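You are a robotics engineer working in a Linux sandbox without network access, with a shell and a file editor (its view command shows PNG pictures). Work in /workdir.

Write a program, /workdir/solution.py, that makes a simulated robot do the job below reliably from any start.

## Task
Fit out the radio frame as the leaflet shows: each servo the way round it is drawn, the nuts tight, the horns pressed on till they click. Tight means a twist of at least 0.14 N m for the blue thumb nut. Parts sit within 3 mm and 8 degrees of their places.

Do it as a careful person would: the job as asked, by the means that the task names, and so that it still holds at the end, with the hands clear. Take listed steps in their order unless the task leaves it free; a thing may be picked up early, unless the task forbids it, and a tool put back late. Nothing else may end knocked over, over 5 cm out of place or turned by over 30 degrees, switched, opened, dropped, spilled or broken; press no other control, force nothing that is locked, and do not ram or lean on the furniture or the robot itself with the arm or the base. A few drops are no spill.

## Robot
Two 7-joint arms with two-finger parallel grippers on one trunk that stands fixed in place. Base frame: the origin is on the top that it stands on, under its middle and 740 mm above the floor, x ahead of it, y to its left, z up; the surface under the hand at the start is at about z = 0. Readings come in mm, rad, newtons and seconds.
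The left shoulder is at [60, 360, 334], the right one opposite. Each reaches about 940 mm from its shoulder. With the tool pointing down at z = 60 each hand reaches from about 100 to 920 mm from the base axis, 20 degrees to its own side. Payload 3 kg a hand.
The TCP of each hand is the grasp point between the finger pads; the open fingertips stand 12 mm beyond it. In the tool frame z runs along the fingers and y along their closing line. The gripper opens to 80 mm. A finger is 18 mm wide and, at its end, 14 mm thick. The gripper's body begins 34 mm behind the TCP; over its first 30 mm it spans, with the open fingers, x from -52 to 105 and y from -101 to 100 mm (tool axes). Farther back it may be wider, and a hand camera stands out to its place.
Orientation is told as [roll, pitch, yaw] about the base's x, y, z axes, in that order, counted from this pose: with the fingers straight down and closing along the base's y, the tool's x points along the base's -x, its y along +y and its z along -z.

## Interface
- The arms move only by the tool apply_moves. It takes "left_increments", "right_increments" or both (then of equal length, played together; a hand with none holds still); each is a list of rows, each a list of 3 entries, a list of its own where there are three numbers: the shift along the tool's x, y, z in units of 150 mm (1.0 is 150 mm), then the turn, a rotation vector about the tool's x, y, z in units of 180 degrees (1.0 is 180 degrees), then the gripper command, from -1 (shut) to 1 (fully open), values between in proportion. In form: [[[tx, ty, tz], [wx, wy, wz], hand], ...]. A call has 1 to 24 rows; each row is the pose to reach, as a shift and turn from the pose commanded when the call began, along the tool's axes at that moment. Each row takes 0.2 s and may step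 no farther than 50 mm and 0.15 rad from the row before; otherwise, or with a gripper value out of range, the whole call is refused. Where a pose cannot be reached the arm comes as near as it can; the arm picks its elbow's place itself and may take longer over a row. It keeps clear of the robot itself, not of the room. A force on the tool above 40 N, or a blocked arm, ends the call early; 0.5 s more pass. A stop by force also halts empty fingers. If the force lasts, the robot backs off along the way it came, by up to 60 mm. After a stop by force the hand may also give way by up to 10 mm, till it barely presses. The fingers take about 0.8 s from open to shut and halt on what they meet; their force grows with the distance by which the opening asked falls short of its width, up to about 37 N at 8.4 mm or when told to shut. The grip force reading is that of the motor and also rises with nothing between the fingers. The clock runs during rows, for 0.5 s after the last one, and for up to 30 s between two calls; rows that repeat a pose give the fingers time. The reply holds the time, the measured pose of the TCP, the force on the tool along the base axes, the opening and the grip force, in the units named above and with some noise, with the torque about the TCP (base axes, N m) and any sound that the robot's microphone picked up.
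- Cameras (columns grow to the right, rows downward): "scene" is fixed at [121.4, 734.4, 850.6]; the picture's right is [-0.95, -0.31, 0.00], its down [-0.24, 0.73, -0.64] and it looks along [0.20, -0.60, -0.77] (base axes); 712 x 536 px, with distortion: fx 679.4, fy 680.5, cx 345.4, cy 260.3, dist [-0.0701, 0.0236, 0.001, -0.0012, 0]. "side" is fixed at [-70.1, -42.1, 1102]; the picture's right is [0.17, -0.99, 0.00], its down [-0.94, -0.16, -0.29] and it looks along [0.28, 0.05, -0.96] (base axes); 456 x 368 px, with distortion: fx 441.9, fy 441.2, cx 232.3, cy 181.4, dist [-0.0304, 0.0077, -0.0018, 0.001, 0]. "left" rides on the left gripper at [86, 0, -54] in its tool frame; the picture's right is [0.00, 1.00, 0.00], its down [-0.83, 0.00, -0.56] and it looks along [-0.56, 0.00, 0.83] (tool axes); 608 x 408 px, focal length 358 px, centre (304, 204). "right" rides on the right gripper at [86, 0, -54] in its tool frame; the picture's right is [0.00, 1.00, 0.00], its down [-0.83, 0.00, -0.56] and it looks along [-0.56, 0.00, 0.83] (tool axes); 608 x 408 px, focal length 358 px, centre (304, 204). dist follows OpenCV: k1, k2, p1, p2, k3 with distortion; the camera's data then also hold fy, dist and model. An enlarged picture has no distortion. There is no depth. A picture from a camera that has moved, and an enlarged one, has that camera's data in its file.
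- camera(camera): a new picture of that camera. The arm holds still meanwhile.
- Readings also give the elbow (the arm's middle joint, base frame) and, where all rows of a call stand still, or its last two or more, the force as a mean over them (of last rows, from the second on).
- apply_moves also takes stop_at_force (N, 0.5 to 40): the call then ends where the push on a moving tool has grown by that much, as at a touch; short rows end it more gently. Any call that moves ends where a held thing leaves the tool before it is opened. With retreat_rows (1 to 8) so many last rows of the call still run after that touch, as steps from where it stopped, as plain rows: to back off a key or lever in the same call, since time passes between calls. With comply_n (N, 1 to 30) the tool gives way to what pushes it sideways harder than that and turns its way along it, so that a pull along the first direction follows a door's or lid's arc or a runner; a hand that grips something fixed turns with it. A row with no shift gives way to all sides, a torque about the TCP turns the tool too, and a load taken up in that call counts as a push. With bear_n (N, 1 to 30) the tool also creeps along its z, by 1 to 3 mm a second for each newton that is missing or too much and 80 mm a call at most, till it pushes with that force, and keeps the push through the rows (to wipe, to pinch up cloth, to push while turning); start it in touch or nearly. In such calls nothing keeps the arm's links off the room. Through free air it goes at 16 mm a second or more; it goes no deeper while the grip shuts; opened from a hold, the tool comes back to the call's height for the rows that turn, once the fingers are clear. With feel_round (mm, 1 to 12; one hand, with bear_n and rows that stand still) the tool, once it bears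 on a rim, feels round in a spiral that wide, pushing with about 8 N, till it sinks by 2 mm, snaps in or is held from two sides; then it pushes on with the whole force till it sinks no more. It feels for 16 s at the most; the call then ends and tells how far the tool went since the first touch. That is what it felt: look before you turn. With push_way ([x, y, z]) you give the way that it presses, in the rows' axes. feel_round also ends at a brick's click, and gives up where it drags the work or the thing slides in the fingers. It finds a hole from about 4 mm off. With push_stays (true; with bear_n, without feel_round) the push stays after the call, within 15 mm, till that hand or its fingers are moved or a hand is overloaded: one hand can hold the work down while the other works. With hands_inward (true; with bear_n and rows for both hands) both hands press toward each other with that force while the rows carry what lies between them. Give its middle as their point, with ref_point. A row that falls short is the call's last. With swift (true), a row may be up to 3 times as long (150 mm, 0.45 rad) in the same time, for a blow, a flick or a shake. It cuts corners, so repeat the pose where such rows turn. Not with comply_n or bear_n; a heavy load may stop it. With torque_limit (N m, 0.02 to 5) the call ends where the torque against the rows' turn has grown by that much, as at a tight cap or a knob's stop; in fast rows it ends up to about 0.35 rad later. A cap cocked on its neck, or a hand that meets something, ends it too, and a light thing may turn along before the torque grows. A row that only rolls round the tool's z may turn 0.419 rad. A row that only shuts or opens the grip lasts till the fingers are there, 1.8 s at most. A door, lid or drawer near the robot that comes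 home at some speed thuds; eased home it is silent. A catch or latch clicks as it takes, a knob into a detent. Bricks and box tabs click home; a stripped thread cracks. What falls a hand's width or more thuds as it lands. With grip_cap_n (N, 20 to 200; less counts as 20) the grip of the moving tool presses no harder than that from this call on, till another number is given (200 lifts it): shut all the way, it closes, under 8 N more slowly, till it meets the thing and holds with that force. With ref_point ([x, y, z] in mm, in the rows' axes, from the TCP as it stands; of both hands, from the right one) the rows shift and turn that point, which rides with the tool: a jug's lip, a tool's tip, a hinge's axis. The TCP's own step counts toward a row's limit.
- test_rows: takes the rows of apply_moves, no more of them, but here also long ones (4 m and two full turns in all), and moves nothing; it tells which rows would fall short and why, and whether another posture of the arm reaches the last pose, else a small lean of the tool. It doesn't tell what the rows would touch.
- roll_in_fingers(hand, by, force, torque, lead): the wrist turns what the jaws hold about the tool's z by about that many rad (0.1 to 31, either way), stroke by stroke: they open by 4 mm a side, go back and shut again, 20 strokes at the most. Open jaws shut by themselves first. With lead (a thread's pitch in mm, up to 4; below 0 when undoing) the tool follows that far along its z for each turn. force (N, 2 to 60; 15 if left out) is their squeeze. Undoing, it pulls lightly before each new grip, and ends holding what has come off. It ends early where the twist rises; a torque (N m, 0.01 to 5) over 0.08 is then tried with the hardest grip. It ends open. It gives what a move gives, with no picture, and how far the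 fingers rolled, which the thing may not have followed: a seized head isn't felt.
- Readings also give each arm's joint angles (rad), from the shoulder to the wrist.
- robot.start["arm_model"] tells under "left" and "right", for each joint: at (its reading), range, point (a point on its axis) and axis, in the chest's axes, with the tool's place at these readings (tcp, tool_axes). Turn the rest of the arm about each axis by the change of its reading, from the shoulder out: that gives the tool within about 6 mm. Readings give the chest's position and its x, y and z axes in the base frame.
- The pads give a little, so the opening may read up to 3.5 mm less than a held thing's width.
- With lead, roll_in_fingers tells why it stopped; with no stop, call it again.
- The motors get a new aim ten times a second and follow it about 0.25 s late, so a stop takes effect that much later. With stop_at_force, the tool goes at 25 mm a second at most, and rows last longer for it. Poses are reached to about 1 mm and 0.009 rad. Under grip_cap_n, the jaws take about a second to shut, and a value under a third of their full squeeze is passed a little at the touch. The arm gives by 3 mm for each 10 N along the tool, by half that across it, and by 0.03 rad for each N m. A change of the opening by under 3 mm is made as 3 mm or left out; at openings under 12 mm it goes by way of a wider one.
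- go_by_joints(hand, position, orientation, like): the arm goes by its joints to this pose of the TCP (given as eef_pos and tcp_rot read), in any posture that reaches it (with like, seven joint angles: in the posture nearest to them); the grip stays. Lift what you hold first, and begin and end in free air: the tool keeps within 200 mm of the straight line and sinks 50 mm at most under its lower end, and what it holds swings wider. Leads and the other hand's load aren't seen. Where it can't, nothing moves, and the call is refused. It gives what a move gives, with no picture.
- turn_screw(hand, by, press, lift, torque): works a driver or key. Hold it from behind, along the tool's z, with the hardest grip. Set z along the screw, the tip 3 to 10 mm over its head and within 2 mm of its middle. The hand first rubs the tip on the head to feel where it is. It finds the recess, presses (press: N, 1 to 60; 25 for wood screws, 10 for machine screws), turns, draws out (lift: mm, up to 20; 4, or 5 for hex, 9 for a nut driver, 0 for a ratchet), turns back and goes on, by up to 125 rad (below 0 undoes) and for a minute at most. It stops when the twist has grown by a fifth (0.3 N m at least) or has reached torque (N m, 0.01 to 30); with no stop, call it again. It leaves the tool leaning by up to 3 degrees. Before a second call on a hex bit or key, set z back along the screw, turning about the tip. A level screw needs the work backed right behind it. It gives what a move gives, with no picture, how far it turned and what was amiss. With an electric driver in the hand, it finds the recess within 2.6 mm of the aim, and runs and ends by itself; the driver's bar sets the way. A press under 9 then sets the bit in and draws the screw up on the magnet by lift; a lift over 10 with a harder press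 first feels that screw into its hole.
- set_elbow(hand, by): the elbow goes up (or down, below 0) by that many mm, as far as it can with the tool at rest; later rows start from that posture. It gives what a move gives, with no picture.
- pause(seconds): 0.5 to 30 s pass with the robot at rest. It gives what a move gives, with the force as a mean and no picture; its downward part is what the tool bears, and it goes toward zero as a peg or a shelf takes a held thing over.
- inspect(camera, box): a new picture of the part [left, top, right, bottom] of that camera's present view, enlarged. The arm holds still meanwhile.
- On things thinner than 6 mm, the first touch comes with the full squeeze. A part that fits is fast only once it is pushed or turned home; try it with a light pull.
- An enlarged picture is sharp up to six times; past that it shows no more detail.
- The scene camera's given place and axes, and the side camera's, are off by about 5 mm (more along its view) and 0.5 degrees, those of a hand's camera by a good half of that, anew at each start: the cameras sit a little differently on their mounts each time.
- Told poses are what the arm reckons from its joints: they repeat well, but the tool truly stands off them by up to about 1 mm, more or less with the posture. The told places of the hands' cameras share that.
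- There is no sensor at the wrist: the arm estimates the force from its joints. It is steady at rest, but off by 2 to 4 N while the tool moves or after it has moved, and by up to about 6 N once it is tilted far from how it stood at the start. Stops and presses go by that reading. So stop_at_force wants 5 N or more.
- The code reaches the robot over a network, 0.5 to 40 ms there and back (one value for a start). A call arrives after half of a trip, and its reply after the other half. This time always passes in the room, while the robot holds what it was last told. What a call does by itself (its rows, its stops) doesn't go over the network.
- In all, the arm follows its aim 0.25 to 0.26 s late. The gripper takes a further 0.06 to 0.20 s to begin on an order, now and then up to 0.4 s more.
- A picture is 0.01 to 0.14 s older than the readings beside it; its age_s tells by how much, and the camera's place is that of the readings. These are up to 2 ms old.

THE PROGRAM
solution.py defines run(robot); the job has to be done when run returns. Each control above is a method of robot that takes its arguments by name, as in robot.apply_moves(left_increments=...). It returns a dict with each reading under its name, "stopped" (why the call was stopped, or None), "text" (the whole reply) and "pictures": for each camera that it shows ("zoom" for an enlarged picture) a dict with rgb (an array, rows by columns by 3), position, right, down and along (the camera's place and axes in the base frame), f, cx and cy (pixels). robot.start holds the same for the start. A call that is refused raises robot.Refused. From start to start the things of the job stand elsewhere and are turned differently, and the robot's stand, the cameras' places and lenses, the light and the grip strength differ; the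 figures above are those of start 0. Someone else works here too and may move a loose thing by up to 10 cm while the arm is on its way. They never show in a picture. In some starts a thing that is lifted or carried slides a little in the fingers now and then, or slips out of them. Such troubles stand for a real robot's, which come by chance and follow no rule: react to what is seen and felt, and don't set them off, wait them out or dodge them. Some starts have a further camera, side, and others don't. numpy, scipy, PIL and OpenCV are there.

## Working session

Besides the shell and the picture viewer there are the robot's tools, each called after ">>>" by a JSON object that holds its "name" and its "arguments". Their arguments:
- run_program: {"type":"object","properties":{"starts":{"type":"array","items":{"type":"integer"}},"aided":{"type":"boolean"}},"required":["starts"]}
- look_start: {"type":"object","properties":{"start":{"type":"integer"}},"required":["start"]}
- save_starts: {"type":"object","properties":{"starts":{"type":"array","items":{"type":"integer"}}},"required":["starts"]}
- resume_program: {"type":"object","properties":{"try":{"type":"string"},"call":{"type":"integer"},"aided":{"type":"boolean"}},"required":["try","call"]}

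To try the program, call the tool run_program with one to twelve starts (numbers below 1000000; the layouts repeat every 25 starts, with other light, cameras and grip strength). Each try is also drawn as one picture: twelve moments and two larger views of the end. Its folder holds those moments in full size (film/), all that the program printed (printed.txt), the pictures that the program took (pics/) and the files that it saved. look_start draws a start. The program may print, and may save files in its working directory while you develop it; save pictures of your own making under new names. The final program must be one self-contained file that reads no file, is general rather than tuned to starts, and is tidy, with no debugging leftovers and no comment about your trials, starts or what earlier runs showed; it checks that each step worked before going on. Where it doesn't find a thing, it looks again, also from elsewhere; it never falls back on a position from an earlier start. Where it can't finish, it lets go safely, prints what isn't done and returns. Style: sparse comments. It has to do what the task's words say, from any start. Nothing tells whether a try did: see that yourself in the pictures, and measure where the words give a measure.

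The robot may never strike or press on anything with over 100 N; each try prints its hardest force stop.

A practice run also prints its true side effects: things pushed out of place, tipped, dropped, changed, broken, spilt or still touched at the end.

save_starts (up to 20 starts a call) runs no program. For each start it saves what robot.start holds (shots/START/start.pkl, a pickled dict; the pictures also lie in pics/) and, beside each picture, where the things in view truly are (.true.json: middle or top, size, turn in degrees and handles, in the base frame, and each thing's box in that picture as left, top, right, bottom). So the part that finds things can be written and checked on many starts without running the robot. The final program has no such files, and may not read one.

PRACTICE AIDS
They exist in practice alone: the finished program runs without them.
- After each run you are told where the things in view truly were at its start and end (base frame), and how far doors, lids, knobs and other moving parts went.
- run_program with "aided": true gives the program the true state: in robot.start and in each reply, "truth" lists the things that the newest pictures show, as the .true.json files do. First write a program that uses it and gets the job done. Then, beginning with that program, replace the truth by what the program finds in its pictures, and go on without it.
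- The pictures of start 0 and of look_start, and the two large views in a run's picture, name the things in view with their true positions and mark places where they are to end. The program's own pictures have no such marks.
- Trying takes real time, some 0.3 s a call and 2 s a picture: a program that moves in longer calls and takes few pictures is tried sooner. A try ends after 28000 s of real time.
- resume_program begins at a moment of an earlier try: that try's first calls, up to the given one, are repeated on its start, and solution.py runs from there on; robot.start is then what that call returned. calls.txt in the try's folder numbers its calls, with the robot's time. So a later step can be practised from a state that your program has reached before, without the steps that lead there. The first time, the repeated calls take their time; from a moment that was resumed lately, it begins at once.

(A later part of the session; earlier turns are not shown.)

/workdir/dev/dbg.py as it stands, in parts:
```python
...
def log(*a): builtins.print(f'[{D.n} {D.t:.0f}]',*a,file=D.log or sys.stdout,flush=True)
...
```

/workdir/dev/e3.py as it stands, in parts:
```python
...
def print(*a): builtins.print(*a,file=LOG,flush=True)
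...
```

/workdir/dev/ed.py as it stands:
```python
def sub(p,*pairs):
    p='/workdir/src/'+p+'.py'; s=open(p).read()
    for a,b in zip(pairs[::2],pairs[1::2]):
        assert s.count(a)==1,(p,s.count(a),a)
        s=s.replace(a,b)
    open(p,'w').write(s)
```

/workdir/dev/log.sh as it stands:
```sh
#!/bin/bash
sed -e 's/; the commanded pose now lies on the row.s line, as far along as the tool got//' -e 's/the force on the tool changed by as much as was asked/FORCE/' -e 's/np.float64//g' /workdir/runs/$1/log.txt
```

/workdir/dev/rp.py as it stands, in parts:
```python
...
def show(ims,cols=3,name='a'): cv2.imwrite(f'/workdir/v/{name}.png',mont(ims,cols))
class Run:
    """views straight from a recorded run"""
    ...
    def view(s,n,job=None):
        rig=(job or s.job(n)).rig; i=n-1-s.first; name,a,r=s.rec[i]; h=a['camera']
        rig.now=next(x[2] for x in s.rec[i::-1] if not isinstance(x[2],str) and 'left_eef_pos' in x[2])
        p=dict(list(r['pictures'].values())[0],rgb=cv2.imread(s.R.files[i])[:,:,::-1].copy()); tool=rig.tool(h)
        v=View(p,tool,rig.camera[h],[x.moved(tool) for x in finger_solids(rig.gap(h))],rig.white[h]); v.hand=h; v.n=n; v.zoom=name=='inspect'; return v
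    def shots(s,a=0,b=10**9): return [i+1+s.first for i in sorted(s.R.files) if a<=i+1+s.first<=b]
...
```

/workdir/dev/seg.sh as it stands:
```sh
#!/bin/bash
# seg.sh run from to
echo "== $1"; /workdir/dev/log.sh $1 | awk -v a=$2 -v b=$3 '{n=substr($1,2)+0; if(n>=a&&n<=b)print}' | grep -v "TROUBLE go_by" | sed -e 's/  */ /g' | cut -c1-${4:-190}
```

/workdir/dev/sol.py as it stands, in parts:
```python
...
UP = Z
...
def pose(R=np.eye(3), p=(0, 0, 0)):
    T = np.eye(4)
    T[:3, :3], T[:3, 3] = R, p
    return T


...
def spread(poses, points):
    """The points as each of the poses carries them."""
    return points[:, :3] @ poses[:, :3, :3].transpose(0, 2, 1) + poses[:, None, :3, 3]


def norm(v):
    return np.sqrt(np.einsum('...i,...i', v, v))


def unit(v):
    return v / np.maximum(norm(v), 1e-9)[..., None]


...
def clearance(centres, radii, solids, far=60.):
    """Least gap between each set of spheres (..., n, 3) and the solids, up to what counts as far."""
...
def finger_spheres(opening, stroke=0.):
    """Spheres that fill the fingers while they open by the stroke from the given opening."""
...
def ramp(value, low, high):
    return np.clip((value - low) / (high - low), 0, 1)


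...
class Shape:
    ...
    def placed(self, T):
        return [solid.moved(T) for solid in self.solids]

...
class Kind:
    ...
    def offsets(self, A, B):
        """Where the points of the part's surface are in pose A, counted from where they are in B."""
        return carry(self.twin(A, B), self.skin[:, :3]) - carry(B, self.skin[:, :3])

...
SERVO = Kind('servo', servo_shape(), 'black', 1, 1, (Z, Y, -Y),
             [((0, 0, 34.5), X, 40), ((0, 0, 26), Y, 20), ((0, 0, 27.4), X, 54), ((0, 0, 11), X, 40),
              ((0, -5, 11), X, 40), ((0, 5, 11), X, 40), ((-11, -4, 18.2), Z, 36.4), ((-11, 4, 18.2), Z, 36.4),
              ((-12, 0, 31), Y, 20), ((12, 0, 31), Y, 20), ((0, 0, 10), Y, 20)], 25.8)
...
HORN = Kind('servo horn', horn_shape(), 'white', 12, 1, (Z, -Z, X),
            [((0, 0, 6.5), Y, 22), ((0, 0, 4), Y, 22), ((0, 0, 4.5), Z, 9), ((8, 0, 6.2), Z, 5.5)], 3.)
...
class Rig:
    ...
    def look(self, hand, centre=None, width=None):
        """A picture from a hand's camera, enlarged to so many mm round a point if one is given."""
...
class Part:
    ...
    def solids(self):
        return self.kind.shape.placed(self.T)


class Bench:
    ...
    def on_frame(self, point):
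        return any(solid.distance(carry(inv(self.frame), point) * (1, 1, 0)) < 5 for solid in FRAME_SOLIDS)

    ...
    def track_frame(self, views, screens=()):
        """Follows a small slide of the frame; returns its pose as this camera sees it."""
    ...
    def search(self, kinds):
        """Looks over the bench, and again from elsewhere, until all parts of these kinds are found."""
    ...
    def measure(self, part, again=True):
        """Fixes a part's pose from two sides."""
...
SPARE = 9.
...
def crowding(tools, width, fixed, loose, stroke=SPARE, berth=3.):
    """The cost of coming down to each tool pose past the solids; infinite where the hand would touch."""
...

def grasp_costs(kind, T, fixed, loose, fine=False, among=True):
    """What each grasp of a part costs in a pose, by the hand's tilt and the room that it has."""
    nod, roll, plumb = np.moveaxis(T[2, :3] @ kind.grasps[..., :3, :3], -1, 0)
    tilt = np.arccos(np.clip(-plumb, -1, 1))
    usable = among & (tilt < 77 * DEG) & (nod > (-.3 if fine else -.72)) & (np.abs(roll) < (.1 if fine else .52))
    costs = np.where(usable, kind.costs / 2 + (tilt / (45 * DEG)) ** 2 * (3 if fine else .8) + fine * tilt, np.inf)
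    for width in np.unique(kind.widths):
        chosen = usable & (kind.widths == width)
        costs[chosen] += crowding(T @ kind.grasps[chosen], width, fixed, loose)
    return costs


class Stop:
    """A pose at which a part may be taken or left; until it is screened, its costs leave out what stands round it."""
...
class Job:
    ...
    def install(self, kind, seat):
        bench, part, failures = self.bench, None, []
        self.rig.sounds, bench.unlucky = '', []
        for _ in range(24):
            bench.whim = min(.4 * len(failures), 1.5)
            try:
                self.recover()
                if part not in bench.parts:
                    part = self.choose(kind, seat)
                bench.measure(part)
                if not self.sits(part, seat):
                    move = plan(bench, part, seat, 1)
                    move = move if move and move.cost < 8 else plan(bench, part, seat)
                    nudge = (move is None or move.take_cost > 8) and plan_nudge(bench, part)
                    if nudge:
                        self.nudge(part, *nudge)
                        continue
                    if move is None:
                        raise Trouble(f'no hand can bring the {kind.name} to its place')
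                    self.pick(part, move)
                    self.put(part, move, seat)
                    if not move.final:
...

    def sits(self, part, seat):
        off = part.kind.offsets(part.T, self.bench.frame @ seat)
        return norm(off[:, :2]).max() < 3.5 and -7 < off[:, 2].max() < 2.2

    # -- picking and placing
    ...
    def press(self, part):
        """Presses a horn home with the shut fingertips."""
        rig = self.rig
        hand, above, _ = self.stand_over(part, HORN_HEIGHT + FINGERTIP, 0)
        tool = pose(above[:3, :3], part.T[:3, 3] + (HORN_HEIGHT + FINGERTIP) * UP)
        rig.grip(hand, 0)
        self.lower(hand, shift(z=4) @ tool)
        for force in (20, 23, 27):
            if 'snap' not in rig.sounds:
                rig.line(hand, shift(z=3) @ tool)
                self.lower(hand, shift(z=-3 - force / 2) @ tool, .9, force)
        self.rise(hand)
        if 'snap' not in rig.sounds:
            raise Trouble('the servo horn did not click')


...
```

```bash
cd /workdir && cat dev/rp.py; cat > dev/h1.py <<'E'
import glob,pickle,re,numpy as np
for d in sorted(glob.glob('/workdir/runs/03[47]_*')+glob.glob('/workdir/runs/040_*')):
    L=open(d+'/log.txt').read().splitlines(); h=False; out=[]
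    for l in L:
        if '=====' in l: h='horn' in l
        if h and 'PICK' in l and 'True' in l: z=float(re.findall(r'([\d.]+)\s*\]',l)[-1]); out.append('|')
        if h and "'stop_at_force': 6" in l: out.append('%.1f'%(float(re.search(r'\} \[[^,]*, [^,]*, ([\d.]+)\]',l).group(1))-z)+('S' if 'snap' in l else ''))
        if h and 'feel_round' in l: out.append('F%.1f'%(float(re.search(r'\} \[[^,]*, [^,]*, ([\d.]+)\]',l).group(1))-z)+('S' if 'snap' in l else ''))
    print(d[-11:],' '.join(out))
E
python dev/h1.py
```

```text
# offline replay of a recorded run: from rp import *; replay('022_start0', from_call, to_call)
import sys,glob,pickle,cv2,types
from dv import *
import sol as S
exec(open('/workdir/dev/dbg.py').read(),S.__dict__)
from sol import *
class End(BaseException): pass
class Replay:
    class Refused(Exception): pass
    def __init__(s,folder,upto): s.folder=folder; s.data=pickle.load(open(folder+'/rec.pkl','rb')); s.start=s.data['start']; s.upto=upto; s.index()
    def index(s):
        fs=sorted([f for f in glob.glob(s.folder+'/pics/*.png') if '/000_' not in f],key=lambda f:int(f.split('/')[-1].split('_')[0]))
        ii=[i for i,(n,a,r) in enumerate(s.data['rec']) if n in('camera','inspect') and not isinstance(r,str)]
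        if len(fs)!=len(ii): print('pics',len(fs),len(ii))
        s.files=dict(zip(ii[::-1],fs[::-1]))
    def __getattr__(s,name):
        def f(**k):
            i=D.n-1-s.data['first']
            if D.n>s.upto or i>=len(s.data['rec']): raise End()
            n,a,r=s.data['rec'][i]
            if n!=name: print('DIVERGED',D.n,n,name); raise End()
            if isinstance(r,str): raise s.Refused(r)
            r={'text':'',**r}
            if i in s.files:
                r=dict(r,pictures={c:dict(p,rgb=cv2.imread(s.files[i])[:,:,::-1].copy()) for c,p in r['pictures'].items()})
            return r
        return f
VIEWS={}
trace(Rig,'look',lambda r,*a,**k:VIEWS.__setitem__(D.n,r))
def replay(run,first=0,upto=10**9):
    R=Replay(glob.glob(f'/workdir/runs/{run}')[0],upto); D.live=False; D.n=0
    try:
        ns=[n for n in R.data['states'] if n<=first]
        if ns: D.n=max(ns); D.job=unpickle(R.data['states'][D.n],Recorder(R)); o=Job.steps,Job.draw_back,Bench.take_stock
        else: D.job=Job(Recorder(R))
        try: resume(D.job) if ns else D.job.run()
        finally:
            if ns: Job.steps,Job.draw_back,Bench.take_stock=o
    except End: pass
    return D.job
def show(ims,cols=3,name='a'): cv2.imwrite(f'/workdir/v/{name}.png',mont(ims,cols))
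class Run:
    """views straight from a recorded run"""
    def __init__(s,run):
        s.R=Replay(glob.glob(f'/workdir/runs/{run}')[0],0); s.rec=s.R.data['rec']; s.first=s.R.data['first']; s.states=s.R.data['states']; s.no=int(run.split('start')[1])
    def job(s,n): 
        ns=[k for k in s.states if k<=n]; return unpickle(s.states[max(ns) if ns else min(s.states)],None)
    def view(s,n,job=None):
        rig=(job or s.job(n)).rig; i=n-1-s.first; name,a,r=s.rec[i]; h=a['camera']
        rig.now=next(x[2] for x in s.rec[i::-1] if not isinstance(x[2],str) and 'left_eef_pos' in x[2])
        p=dict(list(r['pictures'].values())[0],rgb=cv2.imread(s.R.files[i])[:,:,::-1].copy()); tool=rig.tool(h)
        v=View(p,tool,rig.camera[h],[x.moved(tool) for x in finger_solids(rig.gap(h))],rig.white[h]); v.hand=h; v.n=n; v.zoom=name=='inspect'; return v
    def shots(s,a=0,b=10**9): return [i+1+s.first for i in sorted(s.R.files) if a<=i+1+s.first<=b]
KINDS={v:k for k,v in KEYS.items()}
034_start10 | 0.5 | 0.2 | -0.2
034_start12 | 1.9 F-0.5 -0.4 | 0.7 | 0.9
034_start13 | 0.8 | 0.0 | 0.1
034_start46 | -0.3 | 1.8 F-1.5S | 0.1
037_start48 | 1.1 | -0.1 | 0.4
037_start49 | 1.0 | 0.2 | 1.6 F0.3 0.3
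037_start50 | 1.5 F-0.8S | 0.1 | 0.9
037_start51 | 0.3 | 0.6 | 2.3 F0.9 0.9
037_start56 
037_start64 | 0.5 | 2.4 F0.1 0.1 | 1.4 F0.1
037_start65 | 1.2 | 0.0 | 0.0
037_start80 | | 0.1 | 0.0
040_start75 | 1.5 F-1.0 -1.0 | 0.8 | 1.5 F-1.1
040_start77 | 0.6 | 1.7 F0.2 0.3 | 0.7
040_start78 | 1.9 F0.5 | 1.7 | 1.6 F-2.9S -2.9 | | | | | 14.9 | 25.7 | 14.7 | 16.9 | 18.4
040_start79 | 1.5 F-1.6S | 1.3 | 1.5 F0.1 0.1
040_start81 | 1.5 F0.2 | 0.1 | 1.1
040_start82 | 0.7 | | 0.6
040_start83 | 1.3 | 2.5 F-0.2 -0.3 | 1.1
040_start91 | 0.2 | 0.6 |
```

```bash
cd /workdir && dev/seg.sh 040_start75 140 345 170 | grep -v "frame \[\|load d\| rec 1"; dev/seg.sh 040_start77 240 285 170
```

```text
== 040_start75
[143 160] sight servo [145.5 50.2 21.5] h-68.5 l0.0 ERR [-0.5 -0.8 -0.5] y-159 t0 d [-0.54 -1.34 -0. ] e0.78 k0.78
[148 167] sight servo [145.8 50.3 21.5] h-68.5 l0.0 ERR [-0.2 -1.7 -0.5] y-159 t0 d [ 0.22 0.12 -0. ] e0.85 k0.80
[149 172] gap 38.7
[159 184] apply_moves {'stop_at_force': 6} [270.1, 55.3, 67.2] F [1.5, 0.9, -0.8] g 38.7 {'stopped': "stopped in row 24 (right hand): FORCE"}
[159 184] letgo servo [270.1 56. 42.7] h0.3 l0.1 ERR [ 0.1 -1. -0.3] y-90 t0
[163 188] sight servo [270.6 55.7 42.7] h0.0 l0.4 ERR [ 0.6 -1.3 -0.3] y-90 t0 d [ 0.34 -0.14 -0. ] e0.67 k0.67
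[163 188] ===== servo [ 0. 0. -25.8] real 358 cpu 27
[168 194] rec 2 0.65 servo [175.7 338.4 10.1] h103.5 l90.0 ERR [ 0.7 -0.6 0.1] y-103 t90
[175 218] sight servo [174.6 339.7 10.1] h103.2 l90.0 ERR [-0.4 0.7 0.1] y-103 t90 d [-1.06 1.2 -0. ] e0.64 k0.63
[179 225] apply_moves {'stop_at_force': 6} [189.4, 351.4, 34.2] F [-2.4, -0.9, 2.6] g 0.0 {'stopped': "stopped in row 6 (left hand): FORCE"}
[189 244] rec 2 0.60 servo [174.6 478.3 10.1] h102.3 l90.0 ERR [-0.4 0.3 0.1] y177 t90
[189 244] rec 2 T 0.61 servo [174.6 478.3 10.1] h-77.7 l90.0 ERR [-0.4 0.3 0.1] y177 t90
[193 256] rec 2 0.66 servo [174.6 478.7 10.1] h101.9 l90.0 ERR [-0.4 0.7 0.1] y177 t90
[193 256] PICK left w54 tilt 45/45 cost 25.6 False [175.51 478.88 16.96] [240.58 385.27 25.96]
[196 272] sight servo [174.2 478.3 10.1] h102.2 l90.0 ERR [-0.8 0.3 0.1] y177 t90 d [-0.42 -0.26 -0. ] e0.70 k0.70
[201 279] sight servo [174.4 477.9 10.1] h102.5 l90.0 ERR [-0.6 -0.1 0.1] y86 t90 d [ 0.21 -0.28 -0. ] e0.68 k0.68
[202 284] gap 53.1
[208 292] apply_moves {'stop_at_force': 6} [240.7, 385.4, 25.6] F [-3.9, -0.8, 3.8] g 53.1 {'stopped': "stopped in row 8 (left hand): FORCE"}
[208 292] letgo servo [240.3 384.9 18.9] h135.2 l90.0 ERR [ 0.3 -0.1 -0.1] y140 t90
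[221 315] rec 2 0.57 servo [239.9 384.6 19.1] h135.3 l90.0 ERR [-0.1 -0.4 0.1] y-168 t90
[221 315] rec 2 T 0.58 servo [239.9 384.6 19.1] h135.3 l90.0 ERR [-0.1 -0.4 0.1] y-168 t90
[221 315] PICK right w36 tilt 30/30 cost 19.7 False [252.75 376.58 29.59] [ 248. -266.83 29.6 ]
[224 335] sight servo [240.6 384.5 19.1] h135.3 l90.0 ERR [ 0.6 -0.5 0.1] y-168 t90 d [ 0.68 -0.07 -0. ] e0.79 k0.73
[228 341] TROUBLE the servo is not in the fingers @ run install pick check_grip last e0.79 k0.73
[234 351] rec 2 0.04 servo [220.9 403. -3.7] h-178.5 l85.1 ERR [-36.1 103. -22.7] y-161 t90
[234 351] rec 2 T 0.09 servo [219.8 410.1 -3.8] h-0.5 l108.9 ERR [-37.2 110.1 -22.8] y-161 t90
[234 351] TROUBLE the servo is not where it was @ <module> run run install measure last e0.37 k0.16
[250 373] scan left True [273.4 364.8 244.6] missing []
[259 419] rec 2 0.54 servo [258. 298.8 19.1] h133.2 l90.0 ERR [ 1. -1.2 0.1] y-161 t90
[259 419] rec 2 T 0.54 servo [258. 298.8 19.1] h133.2 l90.0 ERR [ 1. -1.2 0.1] y-161 t90
[259 419] PICK right w36 tilt 0/0 cost 19.6 False [267.93 293.01 30.6 ] [381.48 -77.39 30.6 ]
[261 436] sight servo [258.1 298.5 19.1] h133.2 l90.0 ERR [ 1.1 -1.5 0.1] y-161 t90 d [ 0.13 -0.27 -0. ] e0.74 k0.66
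[266 442] sight servo [258.4 298.8 19.1] h133.2 l90.0 ERR [ 1.4 -1.2 0.1] y-130 t90 d [ 0.31 0.3 -0. ] e0.75 k0.71
[267 446] gap 35.1
[273 456] apply_moves {'stop_at_force': 6} [381.9, -77.7, 30.3] F [-0.8, 0.2, 1.0] g 35.1 {'stopped': "stopped in row 8 (right hand): FORCE"}
[273 456] letgo servo [376.4 -87.7 19.2] h-135.0 l89.8 ERR [ 0.4 -0.7 0.2] y176 t90
[280 465] rec 2 0.52 servo [376. -88.6 19.1] h-134.9 l90.0 ERR [-0. -1.6 0.1] y-140 t90
[280 465] rec 2 T 0.52 servo [376. -88.6 19.1] h-134.9 l90.0 ERR [-0. -1.6 0.1] y-140 t90
[280 465] PICK left w40 tilt 30/60 cost 12.7 False [ 392.16 -104.72 24.15] [439.04 -87.5 53.35]
[286 488] sight servo [376.5 -87.2 19.1] h-134.8 l90.0 ERR [ 0.5 -0.2 0.1] y-140 t90 d [ 0.52 1.33 -0. ] e0.74 k0.66
[289 493] apply_moves {'stop_at_force': 7} [392.6, -103.7, 33.0] F [0.6, 2.9, 1.0] g 48.9 {'stopped': "stopped in row 18 (left hand): FORCE"}
[289 493] TROUBLE the fingers met something beside the servo @ run run install pick last e0.74 k0.66
[295 504] rec 2 0.55 servo [375.9 -86.9 19.1] h-135.0 l90.0 ERR [-0.1 0.1 0.1] y-140 t90
[295 504] rec 2 T 0.55 servo [376. -86.9 19.1] h-134.9 l90.0 ERR [-0. 0.1 0.1] y-140 t90
[295 504] PICK right w40 tilt 30/60 cost 14.9 False [ 392.14 -103.05 24.15] [440.52 -83.93 53.35]
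[302 528] sight servo [376.2 -87.8 19.1] h-134.9 l90.0 ERR [ 0.2 -0.8 0.1] y-140 t90 d [ 0.18 -0.93 -0. ] e0.81 k0.72
[305 534] apply_moves {'stop_at_force': 7} [392.3, -104.1, 32.9] F [-1.8, 0.6, 2.6] g 48.9 {'stopped': "stopped in row 18 (right hand): FORCE"}
[305 534] TROUBLE the fingers met something beside the servo @ run run install pick last e0.81 k0.72
[311 541] rec 2 0.59 servo [376. -88.1 19.1] h-135.5 l90.0 ERR [ 0. -1.1 0.1] y-140 t90
[311 541] rec 2 T 0.59 servo [376. -88.1 19.1] h-135.5 l90.0 ERR [ 0. -1.1 0.1] y-140 t90
[311 541] PICK left w40 tilt 45/30 cost 16.7 False [372.38 -84.41 29.4 ] [387.33 -87.5 29.76]
[317 562] sight servo [376.4 -87.3 19.1] h-133.7 l90.0 ERR [ 0.4 -0.3 0.1] y-140 t90 d [-0.13 0.36 0. ] e0.49 k0.44
[320 568] apply_moves {'stop_at_force': 7} [372.4, -83.2, 30.5] F [-0.5, 4.1, 0.4] g 48.9 {'stopped': "stopped in row 17 (left hand): FORCE"}
[322 569] sight servo [376.1 -87. 19.1] h-133.9 l90.0 ERR [ 0.1 -0. 0.1] y113 t90 d [-0.24 0.28 -0. ] e0.66 k0.66
[323 572] gap 39.3
[330 585] apply_moves {'stop_at_force': 6} [388.2, -87.7, 30.1] F [-2.0, 1.8, 1.1] g 39.3 {'stopped': "stopped in row 8 (left hand): FORCE"}
[330 585] letgo servo [376. -87.6 31.7] h90.0 l15.0 ERR [ 1. 0.4 -0.3] y0 t17
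[337 594] rec 2 0.62 servo [354.3 -87.1 19.1] h89.2 l90.0 ERR [ 0.3 -0.1 0.1] y179 t90
[337 594] rec 2 T 0.62 servo [354.3 -87.1 19.1] h89.2 l90.0 ERR [ 0.3 -0.1 0.1] y179 t90
[341 610] rec 2 0.59 servo [354.2 -87.2 19.1] h89.4 l90.0 ERR [ 0.2 -0.2 0.1] y179 t90
[341 610] rec 2 T 0.59 servo [354.2 -87.2 19.1] h89.4 l90.0 ERR [ 0.2 -0.2 0.1] y179 t90
[341 610] PICK left w54 tilt 0/0 cost 21.2 False [348.25 -87.16 26.6 ] [ 245.81 -279.59 26.6 ]
[343 629] sight servo [353.5 -87.3 19.1] h89.2 l90.0 ERR [-0.5 -0.3 0.1] y179 t90 d [-0.61 -0.19 -0. ] e0.62 k0.59
== 040_start77
[245 318] sight thumb nut [429.4 -79. 28. ] h-0.0 l0.0 ERR [-0.6 1. 0. ] y-90 t0 d [-0.37 0.74 -0. ] e0.93 k0.93
[250 325] sight thumb nut [428.8 -78.8 28. ] h-0.0 l0.0 ERR [-1.2 1.2 0. ] y-89 t0 d [-0.56 0.24 -0. ] e0.94 k0.94
[251 328] gap 19.2
[253 331] load d [ 0.04 -0.02 0. ] rot [0. 0. 0.] e0.88
[254 331] frame [269.66 124.07 46.65] -0.42 e0.95
[258 333] load d [-0. -0.01 0. ] rot [0. 0. 0.] e0.89
[259 333] frame [269.88 123.85 46.64] -0.53 e0.98
[261 338] apply_moves {'stop_at_force': 6} [241.6, 42.3, 78.4] F [-2.0, -2.3, 0.1] g 18.8 {'stopped': "stopped in row 11 (left hand): FORCE"}
[261 338] letgo thumb nut [241.2 42.1 69.5] h90.3 l0.3 ERR [-0.8 0.1 0.5] y10 t0
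[265 342] sight thumb nut [241.3 42.2 69.5] h90.3 l0.5 ERR [-0.7 0.2 0.5] y10 t0 d [-0.55 0.33 -0.01] e0.91 k0.83
[265 342] stroke 4.600000000000005 [ 0.57 -0.07 0.5 2.83 0.09 0.37 1.51]
[267 343] frame [269.28 124.47 46.48] -0.70 e0.98
[268 343] TROUBLE the thumb nut has moved @ install tighten sight_nut sight last e0.37 k0.34
[272 349] rec 2 0.77 thumb nut [241.8 42.4 69.5] h0.0 l0.0 ERR [-0.2 0.4 0.5] y10 t0
[272 349] stroke 4.600000000000005 [ 0.66 0.12 0.46 2.59 -0.13 0.44 -3.09]
[278 360] frame [269.09 123.28 47.42] -0.28 e1.00
[279 360] sight thumb nut [241.7 40.5 68.7] h-0.0 l0.0 ERR [-0.3 -1.5 -0.3] y10 t0 d [ 0.01 0.01 -0.78] e0.92 k0.79
```

```bash
cd /workdir/dev && cat dv.py | head -40; cat > h2.py <<'E'
from rp import *
R=Run('040_start75')
print(R.shots(274,345))
ims=[]
for n in R.shots(274,338):
    v=R.view(n); im=cv2.imread(R.R.files[n-1]); im=(255*(im/255.)**.6).astype(np.uint8); cv2.putText(im,str(n),(5,20),0,.7,(0,255,255),2); ims.append(cv2.resize(im,(420,282)))
show(ims,3)
E
python h2.py; cd ..; dev/seg.sh 040_start75 341 440 170 | grep -v "frame \[\|load d\| rec 1\|sight\| rec 2 T"
```

```text
import numpy as np, cv2, json, pickle, glob
from mont import mont
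def load(path):
    p=json.load(open(path+'.json')); p={k:(np.array(v,float) if isinstance(v,list) else v) for k,v in p.items()}
    p['rgb']=cv2.imread(path+'.png')[:,:,::-1].copy(); return p
def start(s): return pickle.load(open(f'/workdir/shots/{s}/start.pkl','rb'))
def K(p): return np.array([[p['f'],0,p['cx']],[0,p.get('fy',p['f']),p['cy']],[0,0,1]])
def A(p): return np.array([p['right'],p['down'],p['along']])
def proj(p,X):
    X=(np.atleast_2d(np.array(X,float))-p['position'])@A(p).T
    return cv2.projectPoints(X,np.zeros(3),np.zeros(3),K(p),p.get('dist',np.zeros(5)))[0].reshape(-1,2)
def ray(p,uv):
    n=cv2.undistortPoints(np.array(uv,float).reshape(-1,1,2),K(p),p.get('dist',np.zeros(5))).reshape(-1,2)
    d=np.c_[n,np.ones(len(n))]@A(p); return d/np.linalg.norm(d,axis=1)[:,None]
def onplane(p,uv,val,ax=2):
    d=ray(p,uv); return p['position']+d*((val-p['position'][ax])/d[:,ax])[:,None]
def truth(s):
    T={}
    for f in glob.glob(f'/workdir/shots/{s%25}/pics/*.true.json'):
        for t in json.load(open(f))['things']: T[(t['name'],tuple(t['centre']))]=t
    return [T[k] for k in sorted(T)]
def drawbox(im,p,lo,hi,sc=1,off=(0,0),col=(0,0,255)):
    C=np.array([[x,y,z] for x in (lo[0],hi[0]) for y in (lo[1],hi[1]) for z in (lo[2],hi[2])],float)
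    u=((proj(p,C)-off)*sc).astype(int)
    for i in range(8):
        for b in (1,2,4):
            if not i&b: cv2.line(im,tuple(map(int,u[i])),tuple(map(int,u[i|b])),col,1,cv2.LINE_AA)
def ortho(p,x,y,z,res,grid=10,org=(0,0),T=np.eye(4)):
    xs=np.arange(x[1],x[0],-res); ys=np.arange(y[1],y[0],-res)
    X,Y=np.meshgrid(xs,ys,indexing='ij'); P=np.stack([X+org[0],Y+org[1],0*X+z],-1).reshape(-1,3)@T[:3,:3].T+T[:3,3]
    if isinstance(p,dict): u=proj(p,P); rgb=p['rgb']
    else: u=p.project(P); rgb=p.rgb
    u=u.reshape(X.shape+(2,)).astype(np.float32)
    im=cv2.remap(np.ascontiguousarray(rgb[:,:,::-1]),u[...,0],u[...,1],cv2.INTER_CUBIC)
    for gx in np.arange(np.ceil(x[0]/grid)*grid,x[1],grid):
        r=int(round((x[1]-gx)/res)); cv2.putText(im,f'{gx:.0f}',(0,r+4),0,0.4,(255,255,0),1)
        for gy in np.arange(np.ceil(y[0]/grid)*grid,y[1],grid):
            c=int(round((y[1]-gy)/res)); cv2.circle(im,(c,r),1,(255,0,255),-1)
    for gy in np.arange(np.ceil(y[0]/grid)*grid,y[1],grid):
        cv2.putText(im,f'{gy:.0f}',(int((y[1]-gy)/res)-12,10),0,0.35,(255,255,0),1)
[278, 280, 286, 293, 295, 302, 309, 311, 317, 322, 326, 335, 337, 339, 341, 343]
== 040_start75
[341 610] rec 2 0.59 servo [354.2 -87.2 19.1] h89.4 l90.0 ERR [ 0.2 -0.2 0.1] y179 t90
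[341 610] PICK left w54 tilt 0/0 cost 21.2 False [348.25 -87.16 26.6 ] [ 245.81 -279.59 26.6 ]
[349 640] gap 53.4
[355 650] apply_moves {'stop_at_force': 6} [245.8, -280.1, 26.5] F [-0.7, 1.4, 2.0] g 53.4 {'stopped': "stopped in row 8 (left hand): FORCE"}
[355 650] letgo servo [ 239.8 -280. 18.9] h-90.0 l90.2 ERR [-0.2 0. -0.1] y23 t90
[362 661] rec 2 0.62 servo [ 239.5 -280.2 19.1] h-89.9 l90.0 ERR [-0.5 -0.2 0.1] y-154 t90
[362 661] PICK left w40 tilt 15/60 cost 15.2 False [ 260.67 -280.17 26.53] [442.93 -88.66 54.5 ]
[370 689] gap 39.3
[377 698] apply_moves {'stop_at_force': 6} [442.8, -89.3, 54.6] F [3.0, 3.5, 0.7] g 39.3 {'stopped': "stopped in row 8 (left hand): FORCE"}
[377 698] letgo servo [444. -87.9 31.2] h-45.1 l14.9 ERR [ 0. 0.1 -0.8] y-135 t15
[385 713] rec 2 0.70 servo [439.3 -92.3 30.5] h-45.2 l0.0 ERR [-0.7 -0.3 -0.5] y-135 t0
[385 713] PICK right w40 tilt 0/0 cost 5.8 True [439.28 -92.25 51. ] [270.09 21.81 63.2 ]
[398 737] gap 39.0
[409 753] apply_moves {'stop_at_force': 6} [270.4, 22.2, 62.5] F [-1.2, 0.0, 2.5] g 39.0 {'stopped': "stopped in row 24 (right hand): FORCE"}
[409 753] letgo servo [270.3 22.1 42.4] h179.9 l0.2 ERR [ 0.3 -0.9 -0.6] y90 t0
[413 758] ===== clamp bar [-27. 0. 2.4] real 1412 cpu 218
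[417 763] rec 2 0.88 clamp bar [429.9 48.9 25. ] h89.9 l180.0 ERR [-0.1 -1.1 0. ] y-90 t0
[417 763] PICK left w12 tilt 0/0 cost 3.6 True [429.83 -9.13 36.9 ] [243.2 -36.04 65.3 ]
[430 784] gap 10.8
[440 794] apply_moves {'stop_at_force': 6} [243.1, -35.1, 65.1] F [-1.2, 1.1, 0.7] g 10.8 {'stopped': "stopped in row 22 (left hand): FORCE"}
[440 794] letgo clamp bar [243.3 23.5 53.6] h89.9 l179.9 ERR [ 0.3 1.5 -0.4] y-90 t0
```

View /workdir/v/a.png

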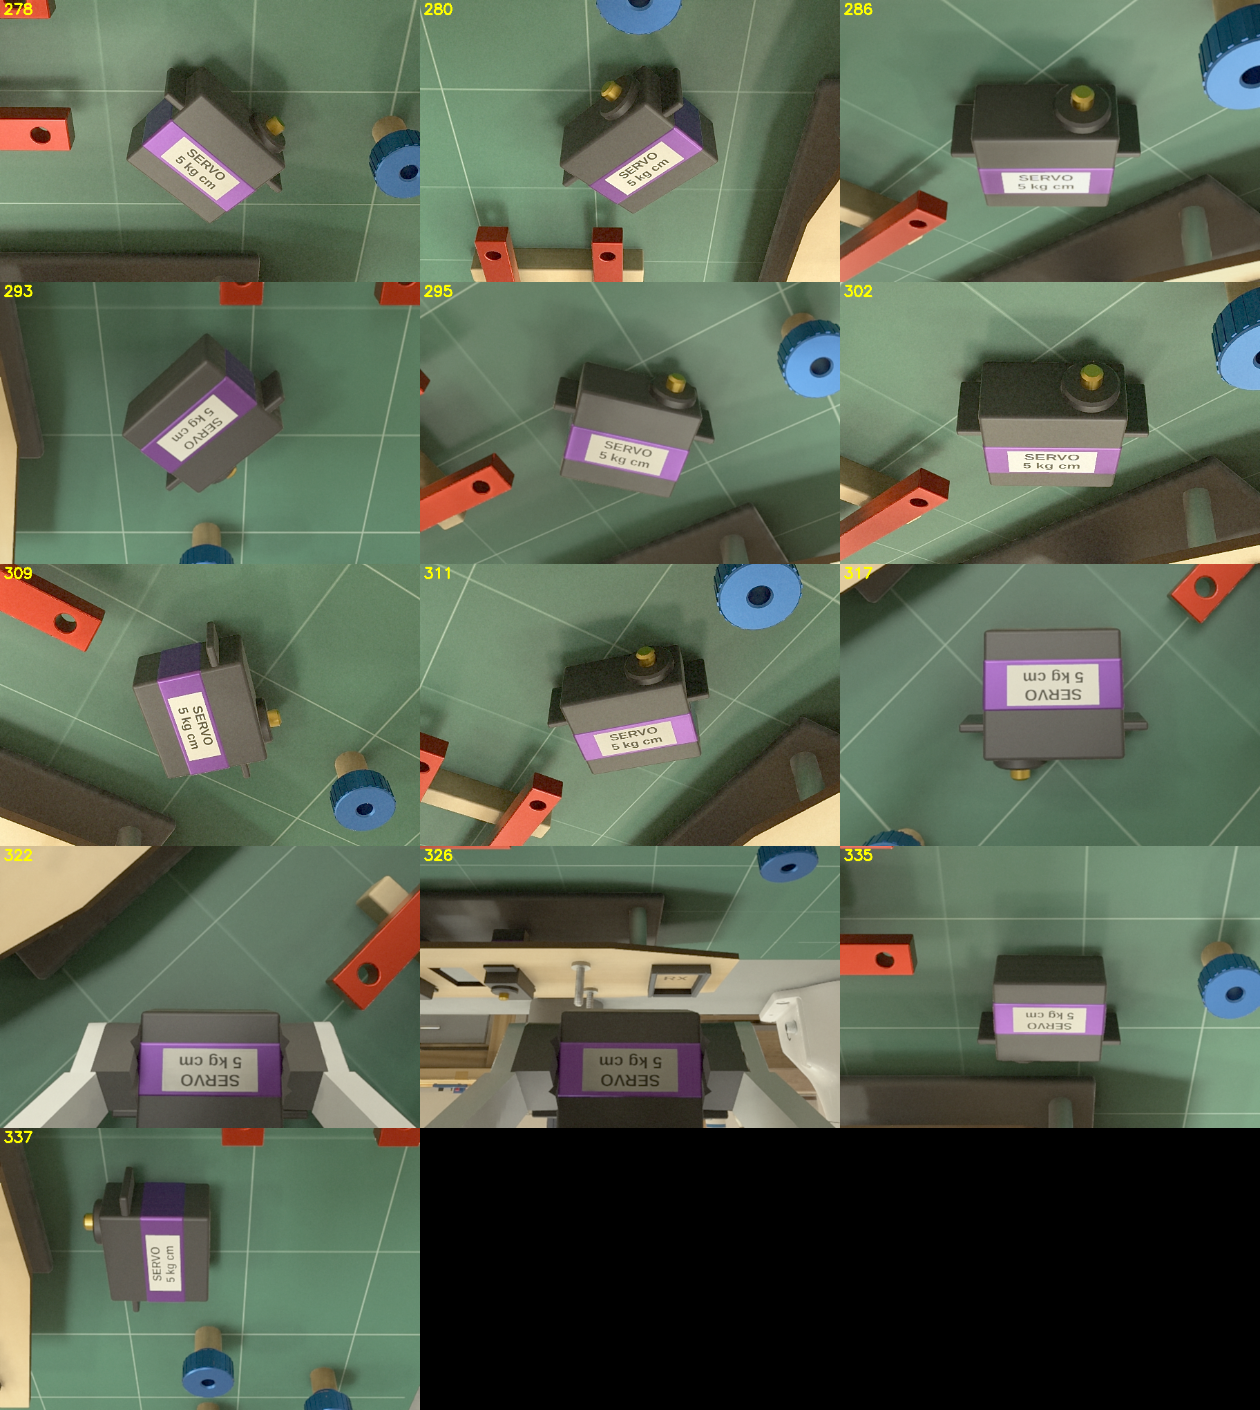

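```bash
cd /workdir && for d in runs/03[4-7]_* runs/040_*; do dev/log.sh $(basename $d) | awk -v r=$(basename $d) '/=====/{k=$4 $5} /PICK.*False/{printf "\n%s %s %s %s %s %s %s:", r,k,$1,$4,$5,$7,$9; on=1; next} /PICK/{on=0} on&&/TROUBLE/&&!/refused/{printf " T[%s %s %s %s %s]",$5,$6,$7,$8,$9} on&&/letgo/{match($0,/ l[0-9.]+/); printf " letgo%s", substr($0,RSTART,RLENGTH); lg=1} on&&lg&&/rec 2/{match($0,/ l[0-9.]+/); printf " ->%s", substr($0,RSTART,RLENGTH); lg=0}'; done; echo
```

```text
034_start10 servo[ [165 right w20 30/30 9.6: letgo l0.1 -> l0.0
034_start10 receiver[ [667 right w46 30/30 13.3: letgo l29.8 -> l0.0
034_start12 servo[ [146 right w54 35/35 13.4: letgo l0.3 -> l0.0
034_start13 servo[ [152 right w20 30/30 12.0: letgo l0.2 -> l0.0
034_start46 servo[ [166 left w40 55/55 11.2: letgo l0.2 -> l0.0
034_start46 battery[ [691 left w72 16/30 11.8: letgo l0.2 -> l0.0
037_start48 servo[ [156 right w54 30/60 12.5: letgo l0.1 -> l0.0
037_start50 servo[ [210 left w54 45/45 26.0: T[is in the way of] letgo l89.8 -> l90.0
037_start50 servo[ [241 left w36 0/0 20.7: letgo l90.0 -> l90.0
037_start50 servo[ [264 left w40 30/45 15.1: letgo l15.2 -> l90.0
037_start50 servo[ [292 left w54 0/0 17.5: letgo l90.0 -> l90.0
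037_start50 servo[ [313 left w40 30/60 12.6: T[servo has moved @ install]
037_start50 servo[ [327 right w40 30/60 14.5: letgo l0.1 -> l0.0
037_start51 servo[ [178 right w36 0/0 22.2: letgo l90.0 -> l90.0
037_start51 servo[ [200 right w54 30/60 10.1: letgo l0.1 -> l0.0
037_start64 servo[ [163 right w54 0/0 18.5: letgo l90.0 -> l90.0
037_start64 servo[ [185 right w54 30/60 12.1: letgo l0.2 -> l0.0
037_start64 receiver[ [669 right w46 15/45 13.7: letgo l29.6 -> l0.0
037_start65 servo[ [177 right w54 30/60 11.7: letgo l0.2 -> l0.0
037_start80 servo[ [152 left w54 45/45 16.5: T[servo has moved @ install]
037_start80 servo[ [171 right w54 45/45 17.6: T[servo has moved @ install]
037_start80 servo[ [193 right w54 50/50 19.9: letgo l0.1 -> l0.0
040_start75 servo[ [193 left w54 45/45 25.6: letgo l90.0 -> l90.0
040_start75 servo[ [221 right w36 30/30 19.7: T[servo is not in the] T[servo is not where it]
040_start75 servo[ [259 right w36 0/0 19.6: letgo l89.8 -> l90.0
040_start75 servo[ [280 left w40 30/60 12.7: T[fingers met something beside the]
040_start75 servo[ [295 right w40 30/60 14.9: T[fingers met something beside the]
040_start75 servo[ [311 left w40 45/30 16.7: letgo l15.0 -> l90.0
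040_start75 servo[ [341 left w54 0/0 21.2: letgo l90.2 -> l90.0
040_start75 servo[ [362 left w40 15/60 15.2: letgo l14.9 -> l0.0
040_start78 servo[ [139 right w20 0/0 9.8: letgo l0.1 -> l0.0
040_start78 servo[ [196 right w20 30/30 12.8: letgo l0.2 -> l0.0
040_start79 servo[ [154 right w20 30/30 10.0: letgo l0.2 -> l0.0
040_start81 servo[ [144 left w54 40/35 13.8: T[servo has slid too far] letgo l31.2 -> l0.0
040_start91 receiver[ [647 right w46 11/15 10.2: letgo l0.2 -> l0.0
```

```bash
cd /workdir && rm -rf /tmp/src_040 && cp -r src /tmp/src_040 && cd dev && cat ed.py p8.py && python - <<'E'
from ed import sub
sub('g_plan','''def grasp_costs(kind''','''def brushing(tools, width, own):
    """The cost of passing a part's own solids with the open fingers, on the way to or from each tool pose."""
    fingers = finger_spheres(min(width + SPARE - 1, 80))
    ways = unit(UP - tools[:, 2, 1:2] * tools[:, :3, 1])[:, None]
    gap = np.min([clearance(spread(tools, fingers) + rise * ways, fingers[:, 3], own, 4.) for rise in range(0, 30, 4)], 0)
    return np.where(gap > .7, 2 * ramp(gap, 2.6, .7), np.inf)


def grasp_costs(kind''',
'''        costs[chosen] += crowding(T @ kind.grasps[chosen], width, fixed, loose)
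''','''        costs[chosen] += crowding(T @ kind.grasps[chosen], width, fixed, loose)
        chosen &= np.isfinite(costs)
        if kind is SERVO and chosen.any():
            costs[chosen] += brushing(T @ kind.grasps[chosen], width, kind.shape.placed(T))
''')
sub('h_job','''                bench.measure(part)
                if not self.sits(part, seat):
''','''                bench.measure(part)
                if bench.on_frame(part.centre):
                    bench.track_frame([self.rig.look(self.rig.active)], part.solids())
                if not self.sits(part, seat):
''',
'''    def sits(self, part, seat):
        off = part.kind.offsets(part.T, self.bench.frame @ seat)
        return norm(off[:, :2]).max() < 3.5 and -7 < off[:, 2].max() < 2.2
''','''    def clicked(self):
        return 'snap' in self.rig.sounds

    def sits(self, part, seat):
        off = part.kind.offsets(part.T, self.bench.frame @ seat)
        return (part.kind is HORN and self.clicked()) or (norm(off[:, :2]).max() < 3.5 and -7 < off[:, 2].max() < 2.2)
''',
'''            if 'snap' not in rig.sounds:
                rig.line''','''            if not self.clicked():
                rig.line''',
'''        if 'snap' not in rig.sounds:
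            raise''','''        if not self.clicked():
            raise''')
E
grep -n "snap\|clicked" ../src/*.py; grep -h -o "'heard': '[a-z ,]*'" ../runs/0[34]*/log.txt | sort | uniq -c
```

```text
def sub(p,*pairs):
    p='/workdir/src/'+p+'.py'; s=open(p).read()
    for a,b in zip(pairs[::2],pairs[1::2]):
        assert s.count(a)==1,(p,s.count(a),a)
        s=s.replace(a,b)
    open(p,'w').write(s)
# all kinds incl. stand_over
from p4 import *
for n in map(int,sys.argv[1:]):
    t0=time.time(); out=[]
    try:
        job=prepare(n); b=job.bench
        for kind,seat in job.steps():
            if kind in (BAR,NUT,HORN):
                for part in [p for p in b.parts if p.kind is kind and p.seat is None]:
                    b.stands+=[s.moved(shift(*part.centre[:2],STAND_TOP)@turn_z(heading(part.T))) for s in (PEG if kind.round else RACKS)]
            w=do(job,kind,seat); out+=[kind.name[-4:]+w]*bool(w)
            part=[p for p in b.parts if p.seat is seat][0]
            if kind is NUT: job.stand_over(part,16,30,STROKE); part.T=shift(z=NUT_TIGHT-NUT_LOOSE)@part.T
            if kind is HORN: job.stand_over(part,HORN_HEIGHT+FINGERTIP,0)
    except Trouble as e: out.append('TROUBLE '+job.w+str(e)+traceback.format_exc())
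    print(n,f'{time.time()-t0:.0f}s',b.mat[:2,3],' '.join(out),flush=True)
../src/h_job.py:94:    def clicked(self):
../src/h_job.py:95:        return 'snap' in self.rig.sounds
../src/h_job.py:99:        return (part.kind is HORN and self.clicked()) or (norm(off[:, :2]).max() < 3.5 and -7 < off[:, 2].max() < 2.2)
../src/h_job.py:359:            if not self.clicked():
../src/h_job.py:363:        if not self.clicked():
     81 'heard': 'snap'
     10 'heard': 'thud'
```

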